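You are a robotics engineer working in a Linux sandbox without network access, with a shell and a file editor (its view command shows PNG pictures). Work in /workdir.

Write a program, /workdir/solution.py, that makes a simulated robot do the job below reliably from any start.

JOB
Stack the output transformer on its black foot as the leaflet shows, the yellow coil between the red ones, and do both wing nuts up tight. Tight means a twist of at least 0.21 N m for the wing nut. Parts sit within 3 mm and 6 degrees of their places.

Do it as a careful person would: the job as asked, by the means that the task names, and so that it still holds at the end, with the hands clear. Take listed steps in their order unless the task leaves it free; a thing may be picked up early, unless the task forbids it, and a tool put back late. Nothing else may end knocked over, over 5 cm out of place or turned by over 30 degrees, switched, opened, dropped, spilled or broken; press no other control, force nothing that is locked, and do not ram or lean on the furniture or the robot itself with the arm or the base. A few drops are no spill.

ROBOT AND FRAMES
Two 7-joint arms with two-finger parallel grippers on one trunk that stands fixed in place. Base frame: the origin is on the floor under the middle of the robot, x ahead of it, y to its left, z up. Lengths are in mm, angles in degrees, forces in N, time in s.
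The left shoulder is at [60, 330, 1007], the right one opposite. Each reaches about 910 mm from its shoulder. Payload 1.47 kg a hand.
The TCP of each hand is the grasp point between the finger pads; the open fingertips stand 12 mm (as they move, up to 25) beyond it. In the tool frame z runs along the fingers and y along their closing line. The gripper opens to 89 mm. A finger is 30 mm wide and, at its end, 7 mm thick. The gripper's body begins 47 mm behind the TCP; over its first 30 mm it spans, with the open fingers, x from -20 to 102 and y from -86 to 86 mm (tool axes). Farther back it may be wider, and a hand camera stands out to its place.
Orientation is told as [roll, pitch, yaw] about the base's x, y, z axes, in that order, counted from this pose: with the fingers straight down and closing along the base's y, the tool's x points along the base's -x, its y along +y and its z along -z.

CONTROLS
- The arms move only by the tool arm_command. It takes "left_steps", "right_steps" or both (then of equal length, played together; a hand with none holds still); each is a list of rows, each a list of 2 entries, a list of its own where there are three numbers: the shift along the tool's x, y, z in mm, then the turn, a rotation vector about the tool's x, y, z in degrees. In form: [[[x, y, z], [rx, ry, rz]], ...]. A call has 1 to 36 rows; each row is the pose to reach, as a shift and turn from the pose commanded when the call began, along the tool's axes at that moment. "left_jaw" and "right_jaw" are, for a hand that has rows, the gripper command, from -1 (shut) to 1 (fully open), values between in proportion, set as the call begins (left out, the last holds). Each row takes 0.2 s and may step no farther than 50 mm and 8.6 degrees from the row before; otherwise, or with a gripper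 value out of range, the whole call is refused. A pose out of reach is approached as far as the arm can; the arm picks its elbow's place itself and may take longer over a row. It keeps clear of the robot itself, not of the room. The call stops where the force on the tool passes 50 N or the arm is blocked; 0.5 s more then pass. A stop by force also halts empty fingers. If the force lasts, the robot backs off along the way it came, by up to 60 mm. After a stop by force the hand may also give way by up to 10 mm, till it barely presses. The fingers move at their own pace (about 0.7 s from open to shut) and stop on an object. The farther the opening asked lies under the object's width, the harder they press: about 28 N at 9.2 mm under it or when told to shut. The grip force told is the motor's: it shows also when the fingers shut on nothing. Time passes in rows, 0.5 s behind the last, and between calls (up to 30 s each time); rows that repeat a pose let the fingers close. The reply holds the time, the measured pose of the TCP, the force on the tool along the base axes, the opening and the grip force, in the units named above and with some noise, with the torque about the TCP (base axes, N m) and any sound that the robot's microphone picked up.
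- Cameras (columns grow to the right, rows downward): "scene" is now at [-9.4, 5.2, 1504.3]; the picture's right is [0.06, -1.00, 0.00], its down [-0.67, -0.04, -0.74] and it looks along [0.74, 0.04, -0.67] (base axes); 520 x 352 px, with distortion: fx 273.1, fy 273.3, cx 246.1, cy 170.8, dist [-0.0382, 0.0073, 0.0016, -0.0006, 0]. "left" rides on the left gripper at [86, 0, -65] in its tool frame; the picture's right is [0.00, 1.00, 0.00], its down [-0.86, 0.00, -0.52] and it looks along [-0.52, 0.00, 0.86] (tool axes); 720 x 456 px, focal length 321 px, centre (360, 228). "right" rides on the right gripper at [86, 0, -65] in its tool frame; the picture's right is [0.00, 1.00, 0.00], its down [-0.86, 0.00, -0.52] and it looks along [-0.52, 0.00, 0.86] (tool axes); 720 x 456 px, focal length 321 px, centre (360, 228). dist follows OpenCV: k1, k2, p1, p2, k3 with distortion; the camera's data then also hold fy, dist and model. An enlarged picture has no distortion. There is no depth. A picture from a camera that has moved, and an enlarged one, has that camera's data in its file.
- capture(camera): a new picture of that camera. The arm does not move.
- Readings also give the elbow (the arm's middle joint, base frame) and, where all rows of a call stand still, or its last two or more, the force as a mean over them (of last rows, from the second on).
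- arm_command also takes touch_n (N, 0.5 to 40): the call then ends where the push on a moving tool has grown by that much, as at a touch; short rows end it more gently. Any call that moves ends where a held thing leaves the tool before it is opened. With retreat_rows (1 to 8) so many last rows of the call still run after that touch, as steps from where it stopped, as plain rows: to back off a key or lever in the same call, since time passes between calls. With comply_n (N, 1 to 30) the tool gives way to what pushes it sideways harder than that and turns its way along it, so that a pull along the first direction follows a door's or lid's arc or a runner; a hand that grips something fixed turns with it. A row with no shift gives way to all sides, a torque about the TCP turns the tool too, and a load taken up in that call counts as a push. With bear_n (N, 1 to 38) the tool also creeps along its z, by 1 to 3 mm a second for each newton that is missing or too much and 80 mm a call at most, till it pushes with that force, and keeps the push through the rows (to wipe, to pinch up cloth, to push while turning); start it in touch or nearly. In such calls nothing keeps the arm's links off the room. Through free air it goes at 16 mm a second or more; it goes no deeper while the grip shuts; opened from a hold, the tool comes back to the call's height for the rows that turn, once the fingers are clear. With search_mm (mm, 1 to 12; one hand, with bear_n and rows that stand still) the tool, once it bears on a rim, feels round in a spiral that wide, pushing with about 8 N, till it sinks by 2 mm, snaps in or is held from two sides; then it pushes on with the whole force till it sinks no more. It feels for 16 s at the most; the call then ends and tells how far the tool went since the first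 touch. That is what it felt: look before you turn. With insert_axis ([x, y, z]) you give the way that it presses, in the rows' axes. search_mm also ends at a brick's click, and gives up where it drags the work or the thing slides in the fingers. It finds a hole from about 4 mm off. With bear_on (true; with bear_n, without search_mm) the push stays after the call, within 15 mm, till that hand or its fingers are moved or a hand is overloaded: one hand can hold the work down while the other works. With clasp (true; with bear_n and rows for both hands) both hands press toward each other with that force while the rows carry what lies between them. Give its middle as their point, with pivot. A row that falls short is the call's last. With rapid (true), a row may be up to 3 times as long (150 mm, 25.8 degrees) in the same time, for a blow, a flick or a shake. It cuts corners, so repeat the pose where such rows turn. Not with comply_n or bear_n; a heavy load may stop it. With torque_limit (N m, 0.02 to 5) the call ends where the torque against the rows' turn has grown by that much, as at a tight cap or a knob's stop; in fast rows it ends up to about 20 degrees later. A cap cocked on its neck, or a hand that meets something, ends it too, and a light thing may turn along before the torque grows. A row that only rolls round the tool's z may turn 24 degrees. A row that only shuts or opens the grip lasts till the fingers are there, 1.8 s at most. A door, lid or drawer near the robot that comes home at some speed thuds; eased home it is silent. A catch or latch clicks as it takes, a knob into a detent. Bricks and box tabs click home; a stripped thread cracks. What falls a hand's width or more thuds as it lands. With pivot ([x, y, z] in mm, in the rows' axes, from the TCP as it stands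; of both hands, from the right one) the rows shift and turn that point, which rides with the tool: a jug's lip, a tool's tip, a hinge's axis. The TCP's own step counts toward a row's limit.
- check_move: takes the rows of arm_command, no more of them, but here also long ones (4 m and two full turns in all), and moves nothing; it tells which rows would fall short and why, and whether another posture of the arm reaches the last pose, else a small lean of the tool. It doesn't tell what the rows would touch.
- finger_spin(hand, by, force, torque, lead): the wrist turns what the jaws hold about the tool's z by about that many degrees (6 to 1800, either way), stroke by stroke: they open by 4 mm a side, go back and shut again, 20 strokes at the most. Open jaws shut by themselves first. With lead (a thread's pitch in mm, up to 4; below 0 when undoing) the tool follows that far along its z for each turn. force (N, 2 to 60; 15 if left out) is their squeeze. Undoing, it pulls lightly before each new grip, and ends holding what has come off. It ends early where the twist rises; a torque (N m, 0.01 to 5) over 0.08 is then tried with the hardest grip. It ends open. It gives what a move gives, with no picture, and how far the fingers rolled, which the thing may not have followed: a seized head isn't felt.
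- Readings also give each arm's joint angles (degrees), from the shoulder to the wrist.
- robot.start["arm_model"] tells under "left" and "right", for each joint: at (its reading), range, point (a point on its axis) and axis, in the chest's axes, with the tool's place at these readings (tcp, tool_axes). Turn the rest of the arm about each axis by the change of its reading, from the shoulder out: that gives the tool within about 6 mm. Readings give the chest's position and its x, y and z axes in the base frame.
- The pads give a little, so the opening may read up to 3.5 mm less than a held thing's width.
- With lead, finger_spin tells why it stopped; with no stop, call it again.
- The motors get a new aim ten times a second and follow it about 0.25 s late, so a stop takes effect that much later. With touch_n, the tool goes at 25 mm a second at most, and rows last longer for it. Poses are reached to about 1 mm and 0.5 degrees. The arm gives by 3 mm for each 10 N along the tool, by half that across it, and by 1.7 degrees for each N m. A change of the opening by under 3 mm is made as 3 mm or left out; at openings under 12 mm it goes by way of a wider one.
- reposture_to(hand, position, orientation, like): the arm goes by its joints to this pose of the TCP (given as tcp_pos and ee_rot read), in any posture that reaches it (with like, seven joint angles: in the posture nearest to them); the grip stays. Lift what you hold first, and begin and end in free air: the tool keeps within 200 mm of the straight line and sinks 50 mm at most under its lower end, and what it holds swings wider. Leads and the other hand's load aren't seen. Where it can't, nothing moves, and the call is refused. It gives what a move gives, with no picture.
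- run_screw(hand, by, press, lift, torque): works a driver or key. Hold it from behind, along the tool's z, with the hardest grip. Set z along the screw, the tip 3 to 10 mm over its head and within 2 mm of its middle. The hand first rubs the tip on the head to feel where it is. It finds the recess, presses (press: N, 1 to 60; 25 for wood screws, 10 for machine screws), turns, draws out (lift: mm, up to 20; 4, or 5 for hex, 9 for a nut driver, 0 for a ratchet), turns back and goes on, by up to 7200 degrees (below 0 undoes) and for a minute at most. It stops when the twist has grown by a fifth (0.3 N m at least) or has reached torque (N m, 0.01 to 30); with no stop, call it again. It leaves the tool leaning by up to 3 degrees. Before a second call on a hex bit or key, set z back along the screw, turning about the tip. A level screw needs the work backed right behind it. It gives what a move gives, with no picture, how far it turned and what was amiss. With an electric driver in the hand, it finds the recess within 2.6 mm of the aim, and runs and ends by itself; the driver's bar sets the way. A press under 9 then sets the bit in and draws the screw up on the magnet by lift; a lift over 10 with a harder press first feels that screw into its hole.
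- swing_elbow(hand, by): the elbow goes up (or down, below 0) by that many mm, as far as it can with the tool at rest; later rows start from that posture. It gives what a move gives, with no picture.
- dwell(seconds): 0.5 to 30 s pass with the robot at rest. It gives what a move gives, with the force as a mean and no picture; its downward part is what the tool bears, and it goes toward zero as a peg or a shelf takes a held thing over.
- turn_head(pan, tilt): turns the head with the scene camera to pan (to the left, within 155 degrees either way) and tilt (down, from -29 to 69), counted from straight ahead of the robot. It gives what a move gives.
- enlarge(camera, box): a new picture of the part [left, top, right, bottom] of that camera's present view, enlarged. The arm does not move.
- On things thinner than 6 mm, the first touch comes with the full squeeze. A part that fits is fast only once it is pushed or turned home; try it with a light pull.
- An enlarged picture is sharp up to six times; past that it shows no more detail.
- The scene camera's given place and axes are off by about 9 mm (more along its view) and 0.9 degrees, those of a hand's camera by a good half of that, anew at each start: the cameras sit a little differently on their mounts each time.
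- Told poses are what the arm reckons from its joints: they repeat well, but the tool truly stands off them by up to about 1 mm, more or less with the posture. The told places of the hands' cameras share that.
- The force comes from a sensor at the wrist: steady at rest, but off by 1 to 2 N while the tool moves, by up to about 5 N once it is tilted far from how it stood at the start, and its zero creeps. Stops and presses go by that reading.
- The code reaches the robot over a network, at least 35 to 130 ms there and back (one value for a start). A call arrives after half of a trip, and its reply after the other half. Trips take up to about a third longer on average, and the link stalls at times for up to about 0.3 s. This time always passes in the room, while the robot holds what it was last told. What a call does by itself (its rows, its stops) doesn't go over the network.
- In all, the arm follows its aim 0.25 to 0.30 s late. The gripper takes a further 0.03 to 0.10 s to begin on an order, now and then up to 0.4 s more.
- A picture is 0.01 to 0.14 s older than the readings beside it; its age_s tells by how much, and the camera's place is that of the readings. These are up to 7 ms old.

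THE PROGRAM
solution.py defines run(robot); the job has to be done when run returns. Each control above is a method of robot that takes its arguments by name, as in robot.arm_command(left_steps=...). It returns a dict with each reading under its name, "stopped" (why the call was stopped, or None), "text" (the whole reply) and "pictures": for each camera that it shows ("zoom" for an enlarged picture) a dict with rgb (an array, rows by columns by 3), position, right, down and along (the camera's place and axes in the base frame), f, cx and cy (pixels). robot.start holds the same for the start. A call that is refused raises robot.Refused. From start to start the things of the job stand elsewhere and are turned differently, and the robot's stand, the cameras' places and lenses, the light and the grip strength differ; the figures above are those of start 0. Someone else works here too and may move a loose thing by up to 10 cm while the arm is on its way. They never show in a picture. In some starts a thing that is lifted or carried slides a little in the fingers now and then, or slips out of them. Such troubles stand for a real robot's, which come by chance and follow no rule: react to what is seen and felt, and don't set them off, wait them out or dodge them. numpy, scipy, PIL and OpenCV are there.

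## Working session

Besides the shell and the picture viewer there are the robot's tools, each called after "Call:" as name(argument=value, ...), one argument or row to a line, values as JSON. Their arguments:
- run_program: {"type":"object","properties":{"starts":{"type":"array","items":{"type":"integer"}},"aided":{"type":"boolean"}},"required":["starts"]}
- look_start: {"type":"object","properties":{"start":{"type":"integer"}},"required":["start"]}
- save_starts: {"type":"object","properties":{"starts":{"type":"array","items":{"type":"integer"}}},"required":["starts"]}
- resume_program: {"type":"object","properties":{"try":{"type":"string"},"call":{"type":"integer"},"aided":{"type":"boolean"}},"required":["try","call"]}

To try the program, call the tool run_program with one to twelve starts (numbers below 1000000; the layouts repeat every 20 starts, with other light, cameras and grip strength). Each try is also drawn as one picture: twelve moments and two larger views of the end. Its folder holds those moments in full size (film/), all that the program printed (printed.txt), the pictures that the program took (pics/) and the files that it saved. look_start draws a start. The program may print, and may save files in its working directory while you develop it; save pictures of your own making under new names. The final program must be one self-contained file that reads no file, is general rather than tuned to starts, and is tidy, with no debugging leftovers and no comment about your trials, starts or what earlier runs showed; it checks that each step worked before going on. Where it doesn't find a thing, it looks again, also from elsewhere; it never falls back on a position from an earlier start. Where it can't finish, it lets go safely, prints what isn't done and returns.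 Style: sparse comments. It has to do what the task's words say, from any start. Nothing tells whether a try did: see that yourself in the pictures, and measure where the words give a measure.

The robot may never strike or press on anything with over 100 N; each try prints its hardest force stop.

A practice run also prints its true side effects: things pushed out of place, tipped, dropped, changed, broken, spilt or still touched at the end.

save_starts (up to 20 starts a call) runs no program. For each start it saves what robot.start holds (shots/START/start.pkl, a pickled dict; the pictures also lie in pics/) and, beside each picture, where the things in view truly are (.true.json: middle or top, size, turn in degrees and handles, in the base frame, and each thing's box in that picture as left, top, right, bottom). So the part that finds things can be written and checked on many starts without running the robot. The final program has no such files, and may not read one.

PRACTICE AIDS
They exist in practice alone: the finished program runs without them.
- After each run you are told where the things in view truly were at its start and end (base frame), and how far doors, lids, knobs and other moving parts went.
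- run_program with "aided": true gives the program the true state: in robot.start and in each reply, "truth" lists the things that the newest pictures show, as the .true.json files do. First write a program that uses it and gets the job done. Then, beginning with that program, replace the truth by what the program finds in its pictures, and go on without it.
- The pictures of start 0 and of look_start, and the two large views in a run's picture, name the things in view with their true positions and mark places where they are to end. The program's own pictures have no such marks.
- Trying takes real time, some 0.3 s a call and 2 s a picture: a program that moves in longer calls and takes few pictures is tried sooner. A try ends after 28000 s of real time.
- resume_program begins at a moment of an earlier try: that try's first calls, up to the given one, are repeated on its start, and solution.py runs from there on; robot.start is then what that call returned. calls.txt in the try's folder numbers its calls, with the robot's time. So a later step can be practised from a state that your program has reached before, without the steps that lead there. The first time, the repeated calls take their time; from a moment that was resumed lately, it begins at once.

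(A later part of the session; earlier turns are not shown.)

```bash
cd /workdir && cat src/1_geo.py src/2_parts.py
```

```text
"""Stacks the output transformer on its foot and does both wing nuts up."""
from copy import copy
from itertools import product

import cv2
import numpy as np
from numpy.linalg import inv, norm
from scipy.spatial.transform import Rotation

UP = np.array([0.0, 0.0, 1.0])


class Trouble(Exception):
    """A step did not work out."""


class Stuck(Exception):
    """The job can't be finished."""


# ---------------------------------------------------------------- poses

def turn(v):
    return Rotation.from_rotvec(v, degrees=True).as_matrix()


def turn_of(T):
    return Rotation.from_matrix(T[:3, :3]).as_rotvec(degrees=True)


def pose(p=(0, 0, 0), R=np.eye(3)):
    T = np.eye(4)
    T[:3, :3], T[:3, 3] = R, p
    return T


def step(x=0.0, y=0.0, z=0.0, rx=0.0, ry=0.0, rz=0.0):
    return pose((x, y, z), turn([rx, ry, rz]))


def step_of(T):
    return np.r_[T[:3, 3], turn_of(T)]


def framed(p, axes):
    return pose(p, Rotation.from_matrix(np.transpose(axes)).as_matrix())


def apply(T, P):
    return np.asarray(P) @ T[:3, :3].T + T[:3, 3]


def unit(v):
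    return v / norm(v, axis=-1, keepdims=True)


def yaw_of(T):
    return np.degrees(np.arctan2(-T[0, 1], T[1, 1]))


def tilt_of(T):
    return np.degrees(np.arccos(np.clip(T[2, 2], -1, 1)))


def level(T):
    return step(*T[:3, 3], rz=yaw_of(T))


def wrap(angle, period=360):
    return (angle + period / 2) % period - period / 2


def facing(T, yaw, symmetry):
    """Of the level poses that look alike, the one whose yaw is nearest to this."""
    return step(*T[:3, 3], rz=yaw + wrap(yaw_of(T) - yaw, symmetry))


def spread(span, pitch):
    n = int(round(span / pitch))
    return np.arange(-n, n + 1) * pitch


def lattice(x=0, y=0, z=0, rx=0, ry=0, rz=0):
    d = np.stack(np.meshgrid(x, y, z, rx, ry, rz, indexing='ij'), -1).reshape(-1, 6)
    T = np.tile(np.eye(4), (len(d), 1, 1))
    T[:, :3, 3], T[:, :3, :3] = d[:, :3], turn(d[:, 3:])
    return T


# ---------------------------------------------------------------- shapes

class Shape:
    """Points along a thing's edges, and the boxes and rods that it fills."""

    def __init__(self):
        self.marks = np.zeros((0, 7))
        self.boxes, self.rods = [], []

    def line(self, a, b, n, radius=0.0):
        a, b = np.array(a, float), np.array(b, float)
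        rows = [np.r_[a + t * (b - a), unit(b - a), radius] for t in (np.arange(n) + 0.5) / n]
        self.marks = np.vstack([self.marks, rows])

    def ring(self, x, y, z, r, n):
        a = (np.arange(n) + 0.5) * 2 * np.pi / n
        rows = [[x + r * c, y + r * s, z, -s, c, 0, 0] for c, s in zip(np.cos(a), np.sin(a))]
        self.marks = np.vstack([self.marks, rows])

    def rect(self, x, a, b, z, na, nb, cut=1.0):
        for k in (-1, 1):
            self.line((x - a + cut, k * b, z), (x + a - cut, k * b, z), na)
            self.line((x + k * a, cut - b, z), (x + k * a, b - cut, z), nb)

    def posts(self, x, a, b, z0, z1, n):
        for i in (-1, 1):
            for k in (-1, 1):
                self.line((x + i * a, k * b, z0), (x + i * a, k * b, z1), n)

    def flanks(self, x, r, z0, z1, n):
        for k in (-1, 1):
            self.line((x, 0, z0), (x, 0, z1), n, k * r)

    def box(self, a, b):
        self.boxes.append((np.minimum(a, b), np.maximum(a, b)))

    def rod(self, x, y, r, z0, z1):
        self.rods.append((x, y, r, z0, z1))


class Body:
    """A shape at a pose."""

    def __init__(self, shape, T):
        self.shape, self.T = shape, T

    def outline(self, eye):
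        """Edge points and their directions in the body's frame, as seen from eye."""
        P, D, radius = np.split(self.shape.marks, (3, 6), axis=1)
        return P + radius * unit(np.cross(D, P - apply(inv(self.T), eye)) + 1e-9), D

    @property
    def points(self):
        return apply(self.T, self.shape.marks[:, :3])

    @property
    def bottom(self):
        return (np.array(self.shape.boxes) * self.T[2, :3]).min(1).sum(1).min() + self.T[2, 3]

    def contains(self, P, grow):
        Q, boxes = apply(inv(self.T), P)[:, None], np.reshape(self.shape.boxes, (-1, 2, 3))
        return ((Q > boxes[:, 0] - grow) & (Q < boxes[:, 1] + grow)).all(2).any()

    def hides(self, eye, P, grow):
        o = apply(inv(self.T), eye)
        d = apply(inv(self.T), P) - o
        d[abs(d) < 1e-9] = 1e-9
        out = np.zeros(len(P), bool)
        for lo, hi in self.shape.boxes:
            a, b = (lo - grow - o) / d, (hi + grow - o) / d
            out |= np.maximum(np.minimum(a, b).max(1), 0) < np.minimum(np.maximum(a, b).min(1), 1)
        for x, y, r, z0, z1 in self.shape.rods:
            e, dd = o[:2] - (x, y), (d[:, :2] ** 2).sum(1)
            mid = -d[:, :2] @ e / dd
            half = np.sqrt(np.maximum(mid ** 2 - (e @ e - (r + grow) ** 2) / dd, 0))
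            a, b = (z0 - grow - o[2]) / d[:, 2], (z1 + grow - o[2]) / d[:, 2]
            enter = np.maximum(np.maximum(mid - half, np.minimum(a, b)), 0)
            out |= enter < np.minimum(np.minimum(mid + half, np.maximum(a, b)), 1)
        return out


# ---------------------------------------------------------------- the parts
# Frames: origin at the bottom's middle, x along the foot's length, z up. Sizes in mm.

STUD_X, STUD_TOP, POCKET_Z = 54.0, 103.0, 4.0
BOARD_HALF, BOARD_THICK = np.array([400.0, 140.0]), 12.0


def foot_shape():
    s = Shape()
    s.rect(0, 42.0, 16.1, 10.7, 16, 6, 2)
    s.rect(0, 40.65, 14.75, 10.7, 8, 3, 3)
    for k in (-1, 1):
        s.line((-34, k * 39.85, 3.55), (34, k * 39.85, 3.55), 12)
        s.line((-34, k * 39.85, 0), (34, k * 39.85, 0), 12)
        s.line((-40, k * 16.1, 3.55), (40, k * 16.1, 3.55), 8)
        s.flanks(k * STUD_X, 2.96, 10, STUD_TOP - 20, 20)
        s.ring(k * STUD_X, 0, STUD_TOP + 0.1, 1.98, 12)
        s.rod(k * STUD_X, 0, 2.96, 0, STUD_TOP - 1)
        s.rod(k * STUD_X, 0, 5.5, 0, 7.5)
    s.box((-75, -40, 0), (75, 40, 3.55))
    s.box((-42, -16.1, 0), (42, 16.1, POCKET_Z))
    for k in (-1, 1):
        s.box((-42, k * 14.8, 0), (42, k * 16.1, 10.7))
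        s.box((k * 40.7, -16.1, 0), (k * 42, 16.1, 10.7))
    return s


def core_shape():
    s = Shape()
    for x, a, n in ((0, 12.56, 8), (31.75, 6.2, 4), (-31.75, 6.2, 4)):
        s.rect(x, a, 12.41, 50.8, n, 8)
        s.posts(x, a, 12.41, 14.6, 48.8, 6)
        s.box((x - a, -12.41, 0), (x + a, 12.41, 50.8))
    for i in (-1, 1):
        for k in (-1, 1):
            s.line((i * 13.6, k * 12.41, 12.62), (i * 24.5, k * 12.41, 12.62), 3)
    s.rect(0, 37.94, 12.41, 0, 4, 4)
    s.box((-37.94, -12.41, 0), (37.94, 12.41, 12.62))
    return s


def coil_shape():
    s = Shape()
    s.rect(0, 24.72, 27.02, 12.09, 12, 12, 5.5)
    s.rect(0, 13.23, 13.05, 12.09, 10, 10)
    s.rect(0, 24.72, 27.02, 0, 5, 5, 6)
    s.box((-24.72, -27.02, 0), (24.72, 27.02, 12.09))
    return s


def bar_shape():
    s = Shape()
    s.rect(0, 37.91, 12.32, 12.58, 20, 10)
    s.rect(0, 37.91, 12.32, 0.12, 8, 5)
    s.posts(0, 37.91, 12.32, 1, 11.5, 3)
    s.box((-37.91, -12.32, 0.12), (37.91, 12.32, 12.58))
    return s


def channel_shape():
    s = Shape()
    s.rect(0, 66.76, 16.42, 11.86, 28, 10)
    for k in (-1, 1):
        s.ring(k * STUD_X, 0, 11.86, 3.73, 16)
        s.line((-64.7, k * 16.42, 0), (64.7, k * 16.42, 0), 10)
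    s.posts(0, 66.76, 16.42, 1, 11, 3)
    s.box((-66.76, -16.42, 0), (66.76, 16.42, 11.86))
    return s


def strip_shape():
    s = Shape()
    s.rect(0, 66.92, 16.88, 3.6, 28, 10)
    s.rect(0, 66.92, 16.88, 0, 10, 5)
    for k in (-1, 1):
        s.ring(k * STUD_X, 0, 3.6, 3.68, 16)
        for x in (-18, 0, 18):
            s.ring(x, k * 9, 10.39, 2.19, 6)
            s.rod(x, k * 9, 2.19, 3.6, 10.39)
    s.box((-66.92, -16.88, 0), (66.92, 16.88, 3.6))
    return s


def sleeve_shape(outer=8.03, inner=3.5, height=13.94):
    s = Shape()
    s.ring(0, 0, height, outer, 32)
    s.ring(0, 0, height, inner, 20)
    s.ring(0, 0, 0, outer, 24)
    s.flanks(0, outer, 1, height - 1, 5)
    s.rod(0, 0, outer, 0, height)
    return s


def nut_shape():
    s = sleeve_shape(6.8, 3.3, 8.95)
    wing = [(7.15, 2.48), (11.85, 3.87), (16.42, 10.88), (15.48, 16.84), (11, 17.33), (8.02, 12.77)]
    for e in (-1, 1):
        for y in (-1.25, 1.25):
            for (x0, z0), (x1, z1), n in zip(wing, wing[1:], (2, 3, 3, 2, 4)):
                s.line((e * x0, y, z0), (e * x1, y, z1), n)
        for x0, x1, z0, z1 in ((6, 10, 3.5, 11), (9, 12.5, 4.8, 14), (12, 15.7, 10, 16.3)):
            s.box((e * x0, -1.25, z0), (e * x1, 1.25, z1))
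    return s


def tip_z(width):
    """How far the fingertips stand beyond the TCP."""
    return np.sqrt(55 ** 2 - (width / 2 - 8.9) ** 2) - 30.04


def finger_bulk(width):
    s, tip = Shape(), tip_z(width)
    for k in (-1, 1):
        for x, thick, back, front in ((12.5, 7.5, 9, 0), (15.5, 7.5, 45, 3), (9, 14, 45, 7), (16, 26, 90, 38)):
            s.box((-x, k * (width / 2 + 0.7), tip - back), (x, k * (width / 2 + thick), tip - front))
    return s


def gripper_bulk(width):
    """The fingers and, with room to spare, the knuckles, the camera and the wrist."""
    s, side = finger_bulk(width), 69 + width / 4
    s.box((-24, -side, -130), (29, side, tip_z(width) - 57))
    s.box((29, -50, -130), (107, 50, -55))
    s.box((-58, -58, -330), (58, 58, -73))
    return s


def finger_edges():
    """Outline of the fully open fingers, in the tool's frame."""
    s = Shape()
    for k in (-1, 1):
        s.line((-14.49, k * 44.35, -14), (-14.57, k * 44.35, 7), 10)
        s.line((-11, k * 44.35, 10.55), (10, k * 44.35, 10.63), 12)
        s.line((15.37, k * 47.3, 10.13), (15.37, k * 50.7, 10.13), 8)
        s.line((16.07, k * 51.21, -3), (16.03, k * 51.21, 7), 10)
    return s


class Kind:
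    """half: footprint; tint: means and spreads of its colours against the board's (see tints);
    low: where the fingertips end, over its bottom; stand: how high a rest may hold it."""

    def __init__(self, name, shape, half, height, tint, low=1.3, stand=0.0, hole=0.0, symmetry=180):
        self.name, self.shape, self.half, self.height = name, shape, half, height
        self.tint, self.low, self.stand, self.hole, self.symmetry = tint, low, stand, hole, symmetry
        self.width, self.overlap, self.small = 2 * half[1], height - low, half[0] < 20

    def likeness(self, tints, slack=1.0):
        mean, sd = np.array(self.tint)
        return np.exp(-(((tints[..., None, :] - mean) / (slack * sd)) ** 2).sum(-1).min(-1) ** 2 / 8)


IRON = ((-0.6, -0.19, -0.24), (0.4, 0.07, 0.08))
BRASS = (((0.4, -0.12, 0.22), (0, 0.06, 0.58), (-0.7, 0.22, 0.9)),
         ((0.18, 0.1, 0.2), (0.3, 0.12, 0.17), (0.5, 0.12, 0.35)))
FOOT = Kind('foot', foot_shape(), (75, 40), 3.55, ((-0.9, -0.17, -0.2), (0.6, 0.07, 0.08)))
CORE = Kind('core', core_shape(), (38, 12.7), 50.8, IRON, low=16)
RED = Kind('red coil', coil_shape(), (24.7, 27), 12.1, ((-1.2, 0.95, -0.08), (0.7, 0.35, 0.3)), hole=10)
YELLOW = Kind('yellow coil', coil_shape(), (24.7, 27), 12.1, ((0, 0.05, 1.3), (0.5, 0.15, 0.4)), hole=10)
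BAR = Kind('bar', bar_shape(), (38, 12.7), 12.7, IRON, low=0.5, stand=8)
CHANNEL = Kind('channel', channel_shape(), (66.8, 16.5), 11.9, ((0.2, -0.21, -0.22), (0.4, 0.07, 0.08)),
               low=0.5, stand=5)
COLLAR = Kind('collar', sleeve_shape(), (8, 8), 13.94, ((0.42, -0.15, -0.17), (0.25, 0.07, 0.08)),
              low=2, symmetry=30)
STRIP = Kind('strip', strip_shape(), (66.9, 17), 3.6, ((-0.55, 0.18, 0.02), (0.45, 0.09, 0.11)),
             low=-5, stand=8)
NUT = Kind('wing nut', nut_shape(), (13, 6.8), 8.95, BRASS, low=1.5)
```

```bash
cd /workdir && cat src/3_see.py
```

```text
# ---------------------------------------------------------------- fitting shapes to pictures

FIRM = 0.15
LENS_PRIOR = (np.eye(4), [5, 5, 8, 0.5, 0.5, 0.5])
MOUNT = framed((86, 0, -65), [(0, 1, 0), (-0.856, 0, -0.517), (-0.517, 0, 0.856)])


class Lens:
    """T corrects the told place of a hand's camera; tan is how it shows the board."""

    def __init__(self):
        self.T, self.tan = np.eye(4), None


class View:
    """A picture from a hand's camera."""

    def __init__(self, picture, lens, width=None):
        self.rgb, self.lens = picture['rgb'], lens
        self.f, self.centre = picture['f'], np.array([picture['cx'], picture['cy']])
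        self.size = np.array(self.rgb.shape[1::-1])
        self.told = framed(picture['position'], [picture[k] for k in ('right', 'down', 'along')])
        self.tool = self.told @ inv(MOUNT)
        self.fingers = [] if width is None else [Body(finger_bulk(width), self.tool)]
        self.blurred = {}

    @property
    def camera(self):
        return self.told @ self.lens.T

    def project(self, P):
        Q = apply(inv(self.camera), P)
        return self.centre + self.f * Q[..., :2] / np.maximum(Q[..., 2:], 1), Q[..., 2]

    def sample(self, uv, blur):
        blur = min((0.8, 1.6, 3.2, 6.4), key=lambda b: abs(np.log(b / blur)))
        if blur not in self.blurred:
            self.blurred[blur] = np.sqrt(cv2.GaussianBlur(self.rgb.astype('f4'), (0, 0), blur) + 4)
        rows = (uv - 0.5).astype('f4').reshape(-1, uv.shape[-2], 2)
        out = [cv2.remap(self.blurred[blur], rows[i:i + 30000], None, cv2.INTER_LINEAR,
                         borderMode=cv2.BORDER_REPLICATE) for i in range(0, len(rows), 30000)]
        return np.concatenate(out).reshape(*uv.shape[:-1], 3)

    def hidden(self):
        """The pixels that the fingers may cover."""
        mask = np.zeros(self.rgb.shape[:2], 'u1')
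        for body in self.fingers:
            for lo, hi in body.shape.boxes:
                uv = self.project(apply(body.T, list(product(*zip(lo, hi)))))[0]
                cv2.fillConvexPoly(mask, cv2.convexHull(np.clip(uv, -9999, 9999).astype('i4')), 1)
        return mask > 0

    def visible(self, body, others):
        eye = self.camera[:3, 3]
        P, D = body.outline(eye)
        W = apply(body.T, P)
        uv, depth = self.project(W)
        ok = (depth > 15) & (uv > 4).all(1) & (uv < self.size - 4).all(1)
        ok &= norm(np.cross(D @ body.T[:3, :3].T, unit(W - eye)), axis=1) > 0.2
        ok &= ~body.hides(eye, W, -0.2)
        for other in self.fingers + list(others):
            if other is not body:
                ok &= ~other.hides(eye, W, 0.4)
        return P[ok], D[ok]

    def edges(self, body, others, reach):
        """Each visible point, the plane of sight through the edge found near it, and its pixel size."""
        P, D = self.visible(body, others)
        if len(P) == 0:
            return P, D, np.zeros(0), np.zeros(0)
        uv, depth = self.project(apply(body.T, P))
        t = unit(self.project(apply(body.T, P + 0.1 * D))[0] - uv)
        n, scale = t[:, ::-1] * (1, -1), self.f / depth
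        pitch = np.maximum(reach * scale / 10, 0.4)
        across = (np.arange(-12, 13) * pitch[:, None])[:, None, :, None] * n[:, None, None]
        along = (np.linspace(-1, 1, 5) * np.maximum(0.35 * scale, 1.5)[:, None])[:, :, None, None]
        blur = max(np.median(pitch), 0.8)
        profile = self.sample(uv[:, None, None] + across + along * t[:, None, None], blur).mean(1)
        g = norm(profile[:, 2:] - profile[:, :-2], axis=2) / (2 * pitch[:, None]) * max(blur, 1.2)
        peak = (g[:, 1:-1] >= g[:, :-2]) & (g[:, 1:-1] > g[:, 2:])
        worth = np.sqrt(g[:, 1:-1]) * peak * np.exp(-0.5 * (np.arange(-10, 11) / 7) ** 2)
        i, j = np.arange(len(P)), worth.argmax(1) + 1
        a, b, c = g[i, j - 1], g[i, j], g[i, j + 1]
        off = (j - 11 + 0.5 * (a - c) / np.minimum(a - 2 * b + c, -1e-6)) * pitch
        ray = np.c_[(uv + off[:, None] * n - self.centre) / self.f, np.ones(len(P))]
        planes = unit(np.cross(ray, np.c_[t, np.zeros(len(P))]))
        return P, planes, 1 / scale, b * (worth.max(1) > 0)

    def contrast(self, body, others, steps, blur_mm):
        """Summed edge strength along the outline, for each step away from the body's pose."""
        P, D = self.visible(body, others)
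        if len(P) < 6:
            return np.zeros(len(steps))
        keep = slice(None, None, len(P) // 120 + 1)
        T = body.T @ steps
        W, D = (np.einsum('aij,nj->ani', T[:, :3, :3], v[keep]) for v in (P, D))
        uv, depth = self.project(W + T[:, None, :3, 3])
        blur = max(blur_mm * self.f / np.median(depth), 0.8)
        n = unit(self.project(W + T[:, None, :3, 3] + 0.1 * D)[0] - uv + 1e-9)[..., ::-1] * (blur, -blur)
        g = norm(self.sample(uv + n, blur) - self.sample(uv - n, blur), axis=-1)
        return (g / (g + 0.7)).mean(1) * len(P)


def snap(views, body, others, steps, blur_mm):
    body.T = body.T @ steps[sum(v.contrast(body, others, steps, blur_mm) for v in views).argmax()]


def refine(sights, priors, others=(), reaches=(2, 1.2, 0.7, 0.5)):
    """Moves the bodies (or lenses) in priors, {body: (pose, spread)}, till the outlines of the
    (view, body) sights lie on the pictures' edges. Gives the share of points that then do."""
    slot = {body: slice(6 * i, 6 * i + 6) for i, body in enumerate(priors)}
    stiffness = np.concatenate([1 / np.square(sd, dtype=float) for _, sd in priors.values()])
    for reach in reaches:
        found = [view.edges(body, others, reach) for view, body in sights]
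        for _ in range(3):
            H = np.diag(stiffness)
            b = stiffness * np.concatenate([step_of(inv(T) @ k.T) for k, (T, _) in priors.items()])
            hits = 0
            for (view, body), (P, planes, pixel, strength) in zip(sights, found):
                M = inv(view.camera) @ body.T
                Q, own = apply(M, P), planes @ M[:3, :3]
                miss = (Q * planes).sum(1)
                J = np.zeros((len(P), len(b)))
                if body in slot:
                    J[:, slot[body]] = np.c_[own, np.radians(np.cross(P, own))]
                if view.lens in slot:
                    J[:, slot[view.lens]] = -np.c_[planes, np.radians(np.cross(Q, planes))]
                firm = np.clip((strength - 0.05) / FIRM, 0, 1)
                soft = np.maximum(reach / 3, 0.7 * pixel)
                weight = firm / (1 + (miss / soft) ** 2) ** 2 / (0.2 + pixel) ** 2
                H, b = H + J.T @ (J * weight[:, None]), b + J.T @ (weight * miss)
                hits += firm[abs(miss) < np.maximum(0.22, 0.6 * pixel)].sum()
            move = -np.linalg.solve(H, b)
            for body in priors:
                body.T = body.T @ step(*move[slot[body]])
    return hits / max(sum(len(f[0]) for f in found), 20)


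def calibrate(views, fingers):
    """Finds how the camera sits on its mount from close-ups of the open fingers."""
    lens = views[0].lens
    lens.T = np.eye(4)
    shifts = lattice(spread(15, 1.5), spread(15, 1.5), spread(24, 1.5))
    steps = MOUNT @ inv(shifts) @ inv(MOUNT)
    lens.T = shifts[sum(v.contrast(fingers, (), steps, 1.0) for v in views).argmax()]
    prior = {lens: LENS_PRIOR}
    return refine([(v, fingers) for v in views], prior, reaches=(3, 2, 1.2, 0.7, 0.5))


# ---------------------------------------------------------------- finding things

def tints(rgb):
    """Logarithms of green, of red over green and of green over blue."""
    r, g, b = np.moveaxis(np.log(cv2.GaussianBlur(rgb.astype('f4'), (0, 0), 0.6) + 3), -1, 0)
    return np.dstack([g, r - g, g - b])


def against_board(view):
    """Tints less those of the tan board as this camera last showed it; None if it never did."""
    t = tints(view.rgb)
    tan = (t[..., 0] > 4.2) & (abs(t[..., 1] - 0.2) < 0.15) & (abs(t[..., 2] - 0.28) < 0.16)
    tan = cv2.erode((tan & (t[..., 1] + t[..., 2] > 0.26)).astype('u1'), np.ones((5, 5)))
    count, label, stats, _ = cv2.connectedComponentsWithStats(tan)
    if count > 1 and stats[1:, -1].max() > 0.02 * tan.size:
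        view.lens.tan = np.median(t[label == 1 + stats[1:, -1].argmax()], axis=0)
    return None if view.lens.tan is None else t - view.lens.tan


def find_board(picture):
    """How much of the board the head camera sees, and its rough pose; its size tells its height."""
    t = tints(picture['rgb'])
    K = np.array([[picture['f'], 0, picture['cx']], [0, picture['fy'], picture['cy']], [0, 0, 1]])
    eye, axes = np.array(picture['position']), np.array([picture[k] for k in ('right', 'down', 'along')])
    found = []
    for tan in product((0.12, 0.17, 0.22, 0.27, 0.32), (0.18, 0.23, 0.28, 0.33, 0.38)):
        mask = (t[..., 0] > 3.9) & (abs(t[..., 1:] - tan) < 0.1).all(-1)
        mask = cv2.morphologyEx(mask.astype('u1'), cv2.MORPH_OPEN, np.ones((3, 3)))
        for blob in cv2.findContours(mask, cv2.RETR_EXTERNAL, cv2.CHAIN_APPROX_NONE)[0]:
            if cv2.contourArea(blob) < 800:
                continue
            flat = cv2.undistortPoints(blob + 0.5, K, np.array(picture['dist'], float))[:, 0]
            rays = np.c_[flat, np.ones(len(flat))] @ axes
            ground = (1000 * rays[:, :2] / np.maximum(-rays[:, 2:], 0.05)).astype('f4')
            middle, (a, b), angle = cv2.minAreaRect(ground)
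            scales = np.array([2, 2.05]) * BOARD_HALF / (max(a, b), min(a, b))
            place, fill = eye + scales.min() * np.r_[middle, -1000], cv2.contourArea(ground) / (a * b)
            whole = scales.min() / scales.max()
            if fill > 0.7 and whole > 0.6 and norm(place[:2]) < 1000 and 500 < place[2] < 1100:
                found.append((fill + whole, whole, *place, (angle + 90 * (b > a)) % 180))
    if not found:
        return 0.0, None
    _, whole, x, y, z, yaw = np.median(sorted(found)[len(found) // 2:], axis=0)
    return whole, step(x, y, z, rz=yaw)


def fit_board(view, rough):
    """The board's pose from its long edges in a hand's picture."""
    t = against_board(view)
    if t is None:
        return None
    s = Shape()
    s.rect(0, *BOARD_HALF, 0, 100, 20, 4)
    board, view = Body(s, rough), copy(view)
    warmth = np.clip(1 - abs(t[..., 1] + t[..., 2]) / 0.44, 0, 1) * (t[..., 0] > -0.7)
    view.rgb, view.blurred = np.dstack([200 + 300 * warmth] * 3), {}
    snap([view], board, (), lattice(0, spread(48, 4), spread(60, 4), rz=spread(4, 1)), 3.0)
    snap([view], board, (), lattice(spread(90, 2)), 2.0)
    share = refine([(view, board)], {board: (rough, [50, 50, 50, 0.01, 0.01, 5])}, reaches=(10, 6, 3, 2))
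    return level(board.T) if share > 0.4 else None


def spot(view, kind, board, most=5):
    """Rough poses where the picture shows a kind's colour in the shape of its footprint."""
    t = against_board(view)
    if t is None:
        return []
    likeness = kind.likeness(t) * ~view.hidden()
    cell = 1.0 if kind.small else 2.0
    grid = np.meshgrid(spread(BOARD_HALF[0] + 130, cell), spread(BOARD_HALF[1] + 130, cell))
    P = apply(board, np.dstack([*grid, np.full(grid[0].shape, kind.stand + kind.height)]))
    plan = cv2.remap(likeness.astype('f4'), (view.project(P)[0] - 0.5).astype('f4'), None, cv2.INTER_LINEAR)
    a, b = kind.half
    x, y = np.meshgrid(*[spread(np.hypot(a, b) + 10, cell)] * 2)
    yaws = [0] if kind is COLLAR else np.arange(0, 180, 30 if kind.small else 7.5)
    scores = []
    for yaw in np.radians(yaws):
        u, v = abs(x * np.cos(yaw) + y * np.sin(yaw)), abs(y * np.cos(yaw) - x * np.sin(yaw))
        out = np.maximum(u - a, v - b)
        hole = np.maximum(u, v) < kind.hole
        inside, around = (out < -1) & ~hole, (out > 3) & (out < 10) | hole
        scores.append(cv2.filter2D(plan, -1, (inside / inside.sum() - around / around.sum()).astype('f4')))
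    score, which = np.max(scores, 0), np.argmax(scores, 0)
    score[(abs(grid[0]) > BOARD_HALF[0]) | (abs(grid[1]) > BOARD_HALF[1])] *= 0.5
    found = []
    while len(found) < most and score.max() > 0.18:
        i = np.unravel_index(score.argmax(), score.shape)
        found.append((score[i], step(*P[i] - UP * kind.height, rz=yaw_of(board) + yaws[which[i]])))
        score[norm(P - P[i], axis=-1) < max(min(a, b) * 1.5, a, 18)] = 0
    return found


def colour_match(views, kind, T, others):
    """How well what shows inside the outline of a part at this pose has the part's colour."""
    body, samples = Body(kind.shape, T), []
    for view in views:
        t, eye = against_board(view), view.camera[:3, 3]
        uv = np.mgrid[4:view.size[0]:8, 4:view.size[1]:8].reshape(2, -1).T
        rays = unit(np.c_[(uv - view.centre) / view.f, np.ones(len(uv))]) @ view.camera[:3, :3].T
        inside = body.hides(eye, eye + 1000 * rays, -0.5)
        for other in view.fingers + others:
            inside &= ~other.hides(eye, eye + norm(body.points - eye, axis=1).min() * rays, 0)
        samples += list(kind.likeness(t[uv[inside, 1], uv[inside, 0]], 1.5))
    return np.mean(samples or [0])


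def fit_standing(view, kind, body, others, span, rise):
    """Fits an upright thing that stands within span (sideways) and rise (in height) of its pose."""
    start = body.T = level(body.T)
    ray = inv(body.T)[:3, :3] @ (body.T[:3, 3] - view.camera[:3, 3])
    along_sight = [step(*ray * z / ray[2]) for z in spread(rise, 3)]
    pitch = max(span / 6, 0.7) if kind.small else max(span / 6, 1.2)
    turns = 0 if kind is COLLAR else spread(90, 7.5) if kind is NUT else spread(min(span, 9), 1.5)
    if kind.hole and span > 8:
        turns = np.r_[turns, turns + 90]
    steps = lattice(spread(span, pitch), spread(span, pitch), rz=turns)
    snap([view], body, others, np.concatenate([s @ steps for s in along_sight]), 0.7 * pitch)
    sd = [span, span, max(rise, 0.3 if kind.small else 1), 0.05, 0.05, 0.01 if kind is COLLAR else 10]
    prior = step(*body.T[:2, 3], start[2, 3], rz=yaw_of(body.T))
    return refine([(view, body)], {body: (prior, sd)}, others, (1.5 * pitch, 1.5, 1, 0.7, 0.5))


def fit_held(view, kind, body, others):
    """Fits a part between the pads, where it may have slid or swung."""
    start = body.T
    span, pitch = (8, 1.0) if kind.small else (12, 1.5)
    swing = spread(21, 3) if kind.small else spread(16, 2)
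    pivot = step(z=kind.height / 2)
    steps = pivot @ lattice(spread(span, pitch), 0, spread(span, pitch), ry=swing) @ inv(pivot)
    best, share = start, 0
    for wide in (False, True):
        body.T = start
        if wide:
            snap([view], body, others, steps, 0.7 * pitch)
        sd = [3, 0.3, 3, 0.4, 3, 1] if wide else [0.7, 0.3, 0.3, 0.4, 0.3, 1]
        sd[5] *= 0.01 if kind is COLLAR else 1
        got = refine([(view, body)], {body: (body.T, sd)}, others, (1.5, 1, 0.7, 0.5))
        if got > share + 0.06 * wide:
            best, share = body.T, got
    body.T = best
    return share


def attitudes(kind):
    """Turns that cover the ways in which a fallen part may lie."""
    yaws = np.arange(0, 360, 15 if kind.small else 6 if kind.half[0] < 50 else 4)
    pitches = [0] if kind is COLLAR else spread(30, 15) if kind.small else spread(10, 10)
    angles = list(product(np.arange(0, 106, 15), pitches, yaws))
    return Rotation.from_euler('xyz', angles, degrees=True).as_matrix()


def apart(kind, A, B):
    """How far the middles and the axes of a part at two poses lie from each other."""
    a, b = (apply(T, (0, 0, kind.height / 2)) for T in (A, B))
    lengthwise = norm(np.cross(A[:3, 0], B[:3, 0])) * kind.half[0] * (kind is not COLLAR)
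    return max(norm(a - b), lengthwise, norm(A[:3, 2] - B[:3, 2]) * max(kind.half[1], 12))


def guesses(view, kind, middle, span, most=12):
    """The distinct poses that fit best when the outline, in each attitude, slides over a level plane."""
    cell = 0.8 if kind.small else 1.6
    eye, n = view.camera[:3, 3], int(span / cell)
    axis = spread(span + 1.5 * np.hypot(kind.half[0], kind.height), cell)
    x, y = np.meshgrid(axis, axis)
    uv, depth = view.project(middle + np.dstack([x, y, 0 * x]))
    plan = view.sample(uv, cell * view.f / np.median(depth) / 2)
    gx, gy = (cv2.GaussianBlur(cv2.Sobel(plan, -1, *d), (0, 0), 0.7) / 2 for d in ((1, 0), (0, 1)))
    g = np.array([norm(gx * np.sin(a) - gy * np.cos(a), axis=-1) for a in np.arange(12) * np.pi / 12])
    g = np.maximum(g - 0.8 * np.roll(g, 6, 0), 0)
    windows = np.lib.stride_tricks.sliding_window_view(g / (g + 0.7), (2 * n + 1,) * 2, (1, 2))
    found, picked = [], []
    for R in attitudes(kind):
        body = Body(kind.shape, pose(middle, R) @ step(z=-kind.height / 2))
        P, D = view.visible(body, ())
        if len(P) < 15:
            continue
        a, b = (apply(body.T, Q) - eye for Q in (P, P + D))
        a, b = (eye[:2] + Q[:, :2] * (middle[2] - eye[2]) / Q[:, 2:] for Q in (a, b))
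        way = np.round(np.arctan2(*(b - a).T[::-1]) * 12 / np.pi).astype(int) % 12
        u, v = np.clip(np.round((a - middle[:2] - axis[0]) / cell).astype(int) - n, 0, windows.shape[1] - 1).T
        score = windows[way, v, u].mean(0)
        j, i = np.unravel_index(score.argmax(), score.shape)
        found.append((score.max() * len(P) ** 0.25, step((i - n) * cell, (j - n) * cell) @ body.T))
    for _, T in sorted(found, key=lambda f: -f[0]):
        if len(picked) < most and all(apart(kind, T, S) > 4 * cell for S in picked):
            picked.append(T)
    return picked


def fit_lying(views, kind, middle, others, span=30, rise=21):
    """Shares and poses, in any attitude, that several views give for a part near middle."""
    found = []
    for view in views:
        for T in guesses(view, kind, middle, span):
            body = Body(kind.shape, T)
            ray = inv(T)[:3, :3] @ (T[:3, 3] - view.camera[:3, 3])
            along = np.array([step(*ray * z / (T[2, :3] @ ray)) for z in spread(rise, 1.5)])
            snap(views, body, others, along, 1.0 if kind.small else 1.8)
            prior = {body: (body.T, [5, 5, 5, 15, 15, 0.01 if kind is COLLAR else 15])}
            share = refine([(v, body) for v in views], prior, others, (3, 2.5, 2, 1.5, 1, 0.7, 0.5))
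            shown = sum(len(v.visible(body, others)[0]) for v in views)
            whole = sum((~body.hides(v.camera[:3, 3], body.points, -0.2)).sum() for v in views)
            found.append((share * min(1.6 * shown / whole, 1), body.T))
    return sorted(found, key=lambda f: -f[0])
```

```bash
cd /workdir && cat src/4_hand.py src/5_bench.py
```

```text
# ---------------------------------------------------------------- the arms

DOWN = np.diag([-1.0, 1.0, -1.0])
OPEN = 89.0
UNSURE = np.array([0.7, 0.25]) ** 2


def attitude(yaw, lean=0.0):
    """Fingers down; a lean raises the camera's side."""
    return turn([0, 0, yaw]) @ turn([0, lean, 0]) @ DOWN


def lean_of(tool):
    return 180 - tilt_of(tool)


def raised(T, by):
    return pose(by * UP) @ T


def at_height(T, z):
    return raised(T, z - T[2, 3])


def backed(T, by):
    """Raised as steeply as the plane of the pads allows."""
    y = T[:3, 1]
    return pose(by * unit(UP - y[2] * y)) @ T


class Hand:
    def __init__(self, robot, side):
        start = robot.start
        self.robot, self.side, self.sign = robot, side, 1 if side == 'left' else -1
        joint = np.array(start['arm_model'][side]['point'][0])
        self.shoulder = np.array(start['chest position']) + joint @ np.array(start['chest axes'])
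        self.lens, self.floor, self.strained = Lens(), None, False
        self.reply, self.bias, self.offsets = start, np.zeros(3), []
        self.aim, self.doubt, self.finger_sights = self.tool, UNSURE, []

    def read(self, name):
        return np.array(self.reply[f'{self.side}_{name}'])

    @property
    def tool(self):
        R = Rotation.from_euler('xyz', self.read('ee_rot'), degrees=True).as_matrix() @ DOWN
        return pose(self.read('tcp_pos') + self.bias, R)

    @property
    def width(self):
        return float(self.read('gripper_width'))

    @property
    def twist(self):
        return float(self.read('ft_torque')[2])

    def holds(self, across):
        return -4.5 < self.width - across < 2.5

    def wrist(self, T):
        return apply(T, (0, 0, -246.8)) - self.shoulder

    def spare_reach(self, T):
        w = self.wrist(T)
        a = w @ T[:3, 2]
        return 648.8 - np.hypot(a, np.sqrt(w @ w - a * a) - 76)

    def bearing(self, T):
        x, y = T[:2, 3] - self.shoulder[:2]
        return np.degrees(np.arctan2(y, x))

    def roll(self, T):
        """The last joint's angle from the middle of its range, counted like the yaw."""
        return wrap(yaw_of(T) - self.bearing(T) - 180)

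    def ease(self, T, spare=6.5):
        """The pose, tipped about the fingertips just enough to lie within reach."""
        for _ in range(6):
            lack = spare - self.spare_reach(T)
            if lack < 0.05:
                break
            tip = pose(apply(T, (0, 0, 22)))
            T = tip @ pose(R=turn(unit(np.cross(self.wrist(T), UP)) * min(lack / 4.6, 8))) @ inv(tip) @ T
        return T

    def rows(self, poses):
        return {f'{self.side}_steps': [step_of(inv(self.aim) @ T).reshape(2, 3).tolist() for T in poses]}

    def reaches(self, *goals):
        rows = self.path(goals, 50)
        reply = self.robot.check_move(**self.rows(rows[::-(len(rows) // 36 + 1)][::-1]))
        return 'fall short' not in reply['text']

    def send(self, poses, width=None, **options):
        """Plays one row for each pose and gives the reason if the call was stopped."""
        for i in range(0, len(poses), 36):
            batch = poses[i:i + 36]
            call = self.rows(batch)
            if width is not None:
                call[f'{self.side}_jaw'] = float(np.clip(2 * width / OPEN - 1, -1, 1))
            self.reply = self.robot.arm_command(**call, **options)
            self.doubt = self.doubt + ((0.004 * norm((batch[-1] - self.aim)[:3, 3])) ** 2 + 0.005, 0.0005)
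            self.aim = batch[-1]
            if self.reply['stopped'] or 'bear_n' in options or 'measured one' in self.reply['text']:
                self.aim, self.doubt = self.tool, UNSURE
            if self.reply['stopped']:
                return self.reply['stopped']
        return None

    def settle(self, noise):
        """Rows count from the commanded pose; readings in free air tell where that lies."""
        gain = self.doubt / (self.doubt + np.square(noise))
        self.aim = self.aim @ step(*np.repeat(gain, 3) * step_of(inv(self.aim) @ self.tool))
        self.doubt = self.doubt * (1 - gain)

    def path(self, goals, pace):
        """Rows through the goals, rolling the way that the wrist allows."""
        rows, a = [self.aim], self.aim
        for b in goals:
            by = self.roll(b) - self.roll(a) + self.bearing(b) - self.bearing(a)
            rest = turn_of(inv(a) @ step(rz=-by) @ b)
            n = int(max(norm(b[:3, 3] - a[:3, 3]) / pace, abs(by) / 8, norm(rest) / 8) * 6) + 1
            fine = [self.ease(pose(a[:3, 3] + s * (b[:3, 3] - a[:3, 3]),
                                   turn([0, 0, s * by]) @ a[:3, :3] @ turn(s * rest)))
                    for s in np.arange(1, n + 1) / n]
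            for T, following in zip(fine, fine[1:]):
                d = step_of(inv(rows[-1]) @ following)
                if norm(d[:3]) > pace or norm(d[3:]) > 8.3:
                    rows.append(T)
            rows.append(fine[-1])
            a = b
        return rows[1:]

    def go(self, *goals, width=None, pace=45.0, exact=False):
        """A move through free air. An exact one ends with a step that clears the motors' dead band."""
        if exact:
            before = backed(goals[-1], 2.5) @ step(rz=1.2)
            goals = (*goals[:-1], before, before, goals[-1])
        rows = self.path(goals, pace)
        why = self.send(rows + rows[-1:], width)
        if why:
            raise Trouble(why)
        if abs(step_of(inv(rows[-1]) @ self.tool)).max() > (4 if exact else 12):
            self.aim, self.doubt, self.strained = self.tool, UNSURE, True
            raise Trouble(f'the {self.side} arm fell short')
        self.settle((0.35, 0.12) if exact else (0.8, 0.3))

    def lower(self, goal, slow, touch=5.0, way=raised):
        """Down to the goal, slowly where slow(distance left) says so; tells if it touched."""
        left, rows = norm((self.aim - goal)[:3, 3]), []
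        while left > 0:
            left -= 1.3 if slow(left) else 4.0
            rows.append(self.ease(way(goal, max(left, 0))))
        return self.send(rows or [self.ease(goal)], touch_n=touch)

    def jaws(self, width):
        self.send([self.aim], width)

    def reposture(self, T):
        rpy = Rotation.from_matrix(T[:3, :3] @ DOWN).as_euler('xyz', degrees=True)
        like = [-self.sign * self.bearing(T), 25, 0, 75, 0, 70, self.sign * self.roll(T)]
        self.reply = self.robot.reposture_to(hand=self.side, position=T[:3, 3].tolist(),
                                             orientation=rpy.tolist(), like=[float(q) for q in like])
        self.aim, self.doubt, self.strained = self.tool, UNSURE, False
        if self.reply['stopped']:
            raise Trouble(self.reply['stopped'])

    def shoot(self, box=None):
        if box is None:
            picture = self.robot.capture(camera=self.side)['pictures'][self.side]
        else:
            picture = self.robot.enlarge(camera=self.side, box=[int(round(v)) for v in box])['pictures']['zoom']
        view = View(picture, self.lens, self.width)
        self.offsets.append(view.tool[:3, 3] - self.read('tcp_pos'))
        shift = np.median(self.offsets[-15:], axis=0) - self.bias
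        self.bias, self.aim = self.bias + shift, pose(shift) @ self.aim
        return view

    def zoom(self, points):
        """A close-up of the points."""
        Q = apply(inv(self.tool @ MOUNT @ self.lens.T), points)
        uv = np.clip((360, 228) + 321 * Q[:, :2] / np.maximum(Q[:, 2:], 10), 0, (720, 456))
        full = np.array([720, 456])
        half = full / 2 * np.clip((np.ptp(uv, axis=0) / full).max(), 1 / 6, 0.98)
        middle = np.clip((uv.min(0) + uv.max(0)) / 2, half, full - half)
        return self.shoot([*middle - half, *middle + half])

    def calibrate(self):
        views = [self.shoot(box) for box in ((100, 250, 310, 383), (410, 250, 620, 383))]
        for view in views:
            view.fingers = []
        fingers = Body(finger_edges(), views[0].tool)
        if calibrate(views, fingers) > 0.8:
            self.finger_sights = [(view, fingers) for view in views]
        return bool(self.finger_sights)


# ---------------------------------------------------------------- the bench

class Part(Body):
    """While in a hand, held is its pose in the tool's frame and across its width between the pads.
    travel is how far a nut has been screwed down."""

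    def __init__(self, kind, T, share=0.0, inspected=False):
        super().__init__(kind.shape, T)
        self.kind, self.share, self.inspected = kind, share, inspected
        self.held, self.across, self.place, self.travel = None, None, None, 0.0

    @property
    def middle(self):
        return apply(self.T, (0, 0, self.kind.height / 2))

    def corners(self, margin):
        P = self.shape.marks[:, :3]
        return apply(self.T, list(product(*zip(P.min(0) - margin, P.max(0) + margin))))


class Place:
    """Where a part goes: x and z in its host's frame, and over what depth it is guided there."""

    def __init__(self, kind, x, z, depth=None, host=FOOT):
        self.kind, self.x, self.z, self.host = kind, x, z, host
        self.over_studs = depth is None
        self.depth = STUD_TOP - z if self.over_studs else depth


BAR_Z = POCKET_Z + CORE.height
CHANNEL_Z = BAR_Z + BAR.height + 2.5 - CHANNEL.height
COLLAR_Z = CHANNEL_Z + CHANNEL.height
STRIP_Z = COLLAR_Z + COLLAR.height
NUT_Z = STRIP_Z + STRIP.height + 0.2
THREAD_Z = STUD_TOP - 9.0
PITCH, WINGS_FREE, TIGHT = 1.0, 40.0, 0.42
LEAFLET = [
    Place(CORE, 0, POCKET_Z, 10.7 - POCKET_Z),
    *[Place(kind, 0, 12.7 + 12.1 * i, 38.1 - 12.1 * i, CORE) for i, kind in enumerate((RED, YELLOW, RED))],
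    Place(BAR, 0, BAR_Z, 0),
    Place(CHANNEL, 0, CHANNEL_Z),
    *[Place(COLLAR, x, COLLAR_Z) for x in (STUD_X, -STUD_X)],
    Place(STRIP, 0, STRIP_Z),
    *[Place(NUT, x, THREAD_Z) for x in (STUD_X, -STUD_X)],
]
LOOSE = (CORE, RED, YELLOW, BAR, CHANNEL, COLLAR, STRIP, NUT)
SURE = 0.55
LANE = 112.0


class Bench:
    """What is known of the board and the things on it, and how the hands look for more."""

    def __init__(self, robot):
        self.robot = robot
        self.hands = [Hand(robot, side) for side in ('left', 'right')]
        self.board = self.active = self.measured_by = None
        self.stack, self.loose, self.rests = [], [], []

    @property
    def foot(self):
        return self.stack[0]

    @property
    def floor(self):
        return self.board[2, 3]

    @property
    def things(self):
        return self.stack + self.loose

    def host(self, place):
        return next(p for p in self.stack if p.kind is place.host)

    def seat(self, place):
        return self.host(place).T @ step(place.x, 0, place.z)

    def sits(self, part, place, within):
        off = apply(inv(self.seat(place)), part.T[:3, 3])
        off[2] = max(off[2], 0) if part.kind is NUT else off[2]
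        askew = abs(wrap(yaw_of(part.T) - yaw_of(self.foot.T), 180)) * (not part.kind.small)
        return norm(off) < within and max(askew, tilt_of(part.T) / (1 + part.kind.small)) < 4

    def ground(self, point):
        """The height of what lies under a point: the board, or the table round it."""
        return self.floor - BOARD_THICK * (abs(apply(inv(self.board), point)[:2]) > BOARD_HALF).any()

    # ---- getting about

    def nearest(self, point):
        return min(self.hands, key=lambda hand: norm(hand.shoulder - point))

    def lookout(self, hand, along=0.0, ahead=0.0):
        T = self.board @ step(hand.sign * (200 + along), 25 - ahead, 240)
        return pose(T[:3, 3], attitude(yaw_of(self.board) + 90, 22))

    def overhead(self, hand, point, roll, height):
        T = step(*point[:2], max(self.floor + STUD_TOP + 35, point[2] + height))
        return pose(T[:3, 3], attitude(hand.bearing(T) + 180 + roll))

    def park(self, hand):
        T = self.board @ step(hand.sign * 320, 120, 230)
        self.cross(hand, pose(T[:3, 3], attitude(hand.bearing(T) + 180 + hand.roll(hand.aim) / 2)))

    def cross(self, hand, goal, width=OPEN):
        """Takes an empty hand over the studs to the goal, with the other one out of its way."""
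        if hand is not self.active:
            other, = [h for h in self.hands if h is not hand]
            if abs(apply(inv(self.board), other.aim[:3, 3])[0]) < 300:
                self.active = other
                self.park(other)
            self.active = hand
        high = self.floor + STUD_TOP + 50
        over = [at_height(T, high) for T in (hand.aim, goal) if T[2, 3] < high]
        if hand.aim[2, 3] < high and hand.width < width - 3:
            hand.go(over.pop(0))
        hand.go(*over, goal, width=width)

    # ---- the first look round

    def prepare(self):
        for hand in self.hands:
            ready = hand.shoulder + (460, -80 * hand.sign, np.clip(hand.aim[2, 3] - hand.shoulder[2], 15, 95))
            way = np.linspace(hand.aim[:3, 3], ready, int(norm(ready - hand.aim[:3, 3]) / 45) + 2)
            hand.send([pose(p, hand.aim[:3, :3]) for p in way[1:]], OPEN)
        whole, self.board = find_board(self.robot.start['pictures']['scene'])
        for pan, tilt in ((0, 45), (25, 40), (-25, 40), (0, 30), (0, 58)):
            if whole < 0.93:
                self.robot.turn_head(pan=pan, tilt=tilt)
                seen = find_board(self.robot.capture(camera='scene')['pictures']['scene'])
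                whole, self.board = max((whole, self.board), seen, key=lambda s: s[0])
        if self.board is None:
            raise Trouble('the board was not found')
        for hand in self.hands:
            hand.reposture(hand.ease(self.lookout(hand)))
            self.survey(hand)
        for hand in self.hands[::-1]:
            hand.floor = self.feel_board(hand)

    def survey(self, hand):
        for along, ahead in ((0, 0), (-60, 40), (40, -30), (-100, -30), (-20, 80)):
            hand.go(self.lookout(hand, along, ahead))
            if hand.finger_sights or hand.calibrate():
                view = hand.shoot()
                if self.stack or self.find_foot(hand, view):
                    for kind in LOOSE:
                        self.gather(view, kind)
                    return
        raise Trouble('the foot was not found')

    def find_foot(self, hand, view):
        board = fit_board(view, self.board)
        for _, T in [] if board is None else spot(view, FOOT, board, 2):
            foot = Part(FOOT, T)
            fit_standing(view, FOOT, foot, (), 12, 3)
            if fit_standing(hand.zoom(foot.corners(5)), FOOT, foot, (), 6, 6) > 0.45:
                foot.T = facing(foot.T, yaw_of(board), 180)
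                self.stack, self.board = [foot], at_height(board, foot.T[2, 3])
                return True
        return False

    def gather(self, view, kind):
        """Notes the upright loose parts of a kind that a picture shows."""
        for likeness, T in spot(view, kind, self.board):
            part = Part(kind, T)
            share = fit_standing(view, kind, part, self.stack, 5 if kind.small else 12, 3 * (kind.stand > 0))
            part.share = share + likeness / 2
            rivals = self.rivals(part)
            on_foot = (abs(apply(inv(self.foot.T), part.middle)[:2]) < FOOT.half).all()
            core_top = kind is BAR and any(p.kind is CORE for p in rivals)
            if share > SURE and not (on_foot or core_top) and part.share > max([p.share for p in rivals] + [0.8]):
                self.note(part)

    def rivals(self, part):
        return [p for p in self.loose
                if norm((p.middle - part.middle)[:2]) < 0.8 * (min(p.kind.half) + min(part.kind.half))]

    def forget(self, *parts):
        self.loose = [p for p in self.loose if p not in parts]

    def note(self, part):
        self.forget(*self.rivals(part))
        self.loose.append(part)
        self.rests.append(part.points)

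    # ---- measuring the foot

    def refit_foot(self, sights, sd, priors, others=()):
        foot, before = self.foot, self.foot.T
        share = refine(sights, {foot: (level(before), sd), **priors}, self.stack + list(others))
        for part in self.stack[1:]:
            part.T = foot.T @ inv(before) @ part.T
        return share

    def measure_stack(self, view, others=()):
        return self.refit_foot([(view, self.foot)], [0.5, 0.5, 0.25, 0.01, 0.01, 0.5], {}, others)

    def feel_board(self, hand):
        """The board's height as this arm reckons it."""
        for x in (0, 60, -60):
            T = self.foot.T @ step(x, 128, 22 + tip_z(16))
            self.cross(hand, pose(T[:3, 3], attitude(yaw_of(T) + 90)), 16)
            touched = hand.lower(raised(hand.aim, -32), lambda left: left < 19)
            height = hand.tool[2, 3] - tip_z(hand.width) - 0.5
            hand.go(raised(hand.aim, 20))
            if touched and height < self.floor + 9:
                return height
        return self.floor

    def take_bearings(self, hand):
        """Each arm errs in its own way, so the one that is to work measures the foot for itself."""
        if hand is self.measured_by:
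            return
        foot, views = Part(FOOT, at_height(self.foot.T, hand.floor)), []
        for y, height, yaw, lean in ((60, 110, 90, 15), (20, 50, 90 + 50 * hand.sign, 0)):
            self.cross(hand, pose(apply(foot.T, (0, y, STUD_TOP + height)), attitude(yaw_of(foot.T) + yaw, lean)))
            views.append(hand.zoom(foot.corners(10)))
        snap(views, foot, self.stack[1:], lattice(spread(8, 1), spread(8, 1), rz=spread(1, 1)), 1.0)
        before = [(body, body.T) for body in (*self.stack, hand.lens)]
        for part in self.stack[::-1]:
            part.T = foot.T @ inv(self.foot.T) @ part.T
        sights = [(view, self.foot) for view in views]
        self.refit_foot(sights + hand.finger_sights, [2, 2, 0.7, 0.01, 0.01, 2], {hand.lens: LENS_PRIOR})
        if self.refit_foot(sights, [0.1, 0.1, 0.1, 0.01, 0.01, 0.1], {}) < 0.25:
            for body, T in before:
                body.T = T
            if len(self.stack) == 1:
                self.cross(hand, self.lookout(hand))
                self.find_foot(hand, hand.shoot())
            raise Trouble('the foot is not where it was')
        rise = self.foot.T[2, 3] - self.floor
        self.board, self.measured_by = raised(self.board, rise), hand
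        for part in self.loose:
            part.T = raised(part.T, rise)

    # ---- looking for a part

    def possible(self, part):
        """A loose part is none of the stacked ones, and lies neither in them nor under the ground."""
        for other in self.stack:
            alike = np.allclose(other.kind.half, part.kind.half, atol=1)
            if alike and norm(other.middle - part.middle) < 7 or other.contains(part.points, -2):
                return False
        return part.points[:, 2].min() > self.ground(part.middle) - 4

    def inspect(self, kind, point):
        """Looks from three sides; gives the part that lies near the point in any attitude, if one does."""
        hand, views = self.nearest(point), []
        self.take_bearings(hand)
        box = point + np.array(list(product((-1, 1), repeat=3))) * (22 + 0.7 * kind.half[0]) * (1, 1, 0.3)
        for roll in (-75, 0, 75)[::1 if hand.roll(hand.aim) < 0 else -1]:
            self.cross(hand, self.overhead(hand, point, roll, 75))
            views.append(hand.zoom(box))
        for share, T in fit_lying(views, kind, point, self.stack):
            part = Part(kind, T, share + 1, inspected=True)
            if share > 0.5 and self.possible(part) and colour_match(views, kind, T, self.stack) > 0.4:
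                self.note(part)
                return part
        return None

    def search(self, kind, stations, near):
        """Inspects what has the kind's colour, the likeliest first, from one station after another."""
        seen = [p.middle for p in self.loose if p.kind is kind]
        for hand, station in stations:
            self.cross(hand, station)
            view, options = hand.shoot(), []
            eye = view.camera[:3, 3]
            for likeness, T in spot(view, kind, self.board):
                top = T[:3, 3] + UP * kind.height
                point = np.r_[top[:2], self.floor + kind.stand / 2 + min(kind.height, 36) / 2]
                explained = any(p.hides(eye, [2 * top - eye], 3)[0] for p in self.things)
                options.append((norm((point - near)[:2]) / 400 + 0.4 * explained - likeness, point))
            for _, point in sorted(options, key=lambda o: o[0])[:3]:
                if all(norm((point - p)[:2]) > 12 for p in seen):
                    seen.append(point)
                    part = self.inspect(kind, point)
                    if part:
                        return part
        return None

    def find(self, place, near):
        """A part for the place: the one last seen near a point, else a known one, else any."""
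        kind, part = place.kind, None
        if near is not None:
            seat = apply(self.seat(place), (0, 0, kind.height / 2))
            if norm((near - seat)[:2]) < 45:
                for point in seat, seat + UP * place.depth, np.r_[self.foot.T[:2, 3], seat[2]]:
                    part = part or self.inspect(kind, point)
            hand = self.nearest(near)
            part = part or self.search(kind, [(hand, self.overhead(hand, near, 0, 150))], near)
        part = part or max((p for p in self.loose if p.kind is kind), key=lambda p: p.share, default=None)
        near = self.foot.middle if near is None else near
        hands = sorted(self.hands, key=lambda hand: hand is not self.nearest(near))
        shifts = (0, 0), (90, -70), (-90, 70), (90, 70), (-160, -70)
        part = part or self.search(kind, [(h, self.lookout(h, *s)) for s in shifts for h in hands], near)
        if part is None:
            raise Stuck(f'no {kind.name} was found')
        return part
```

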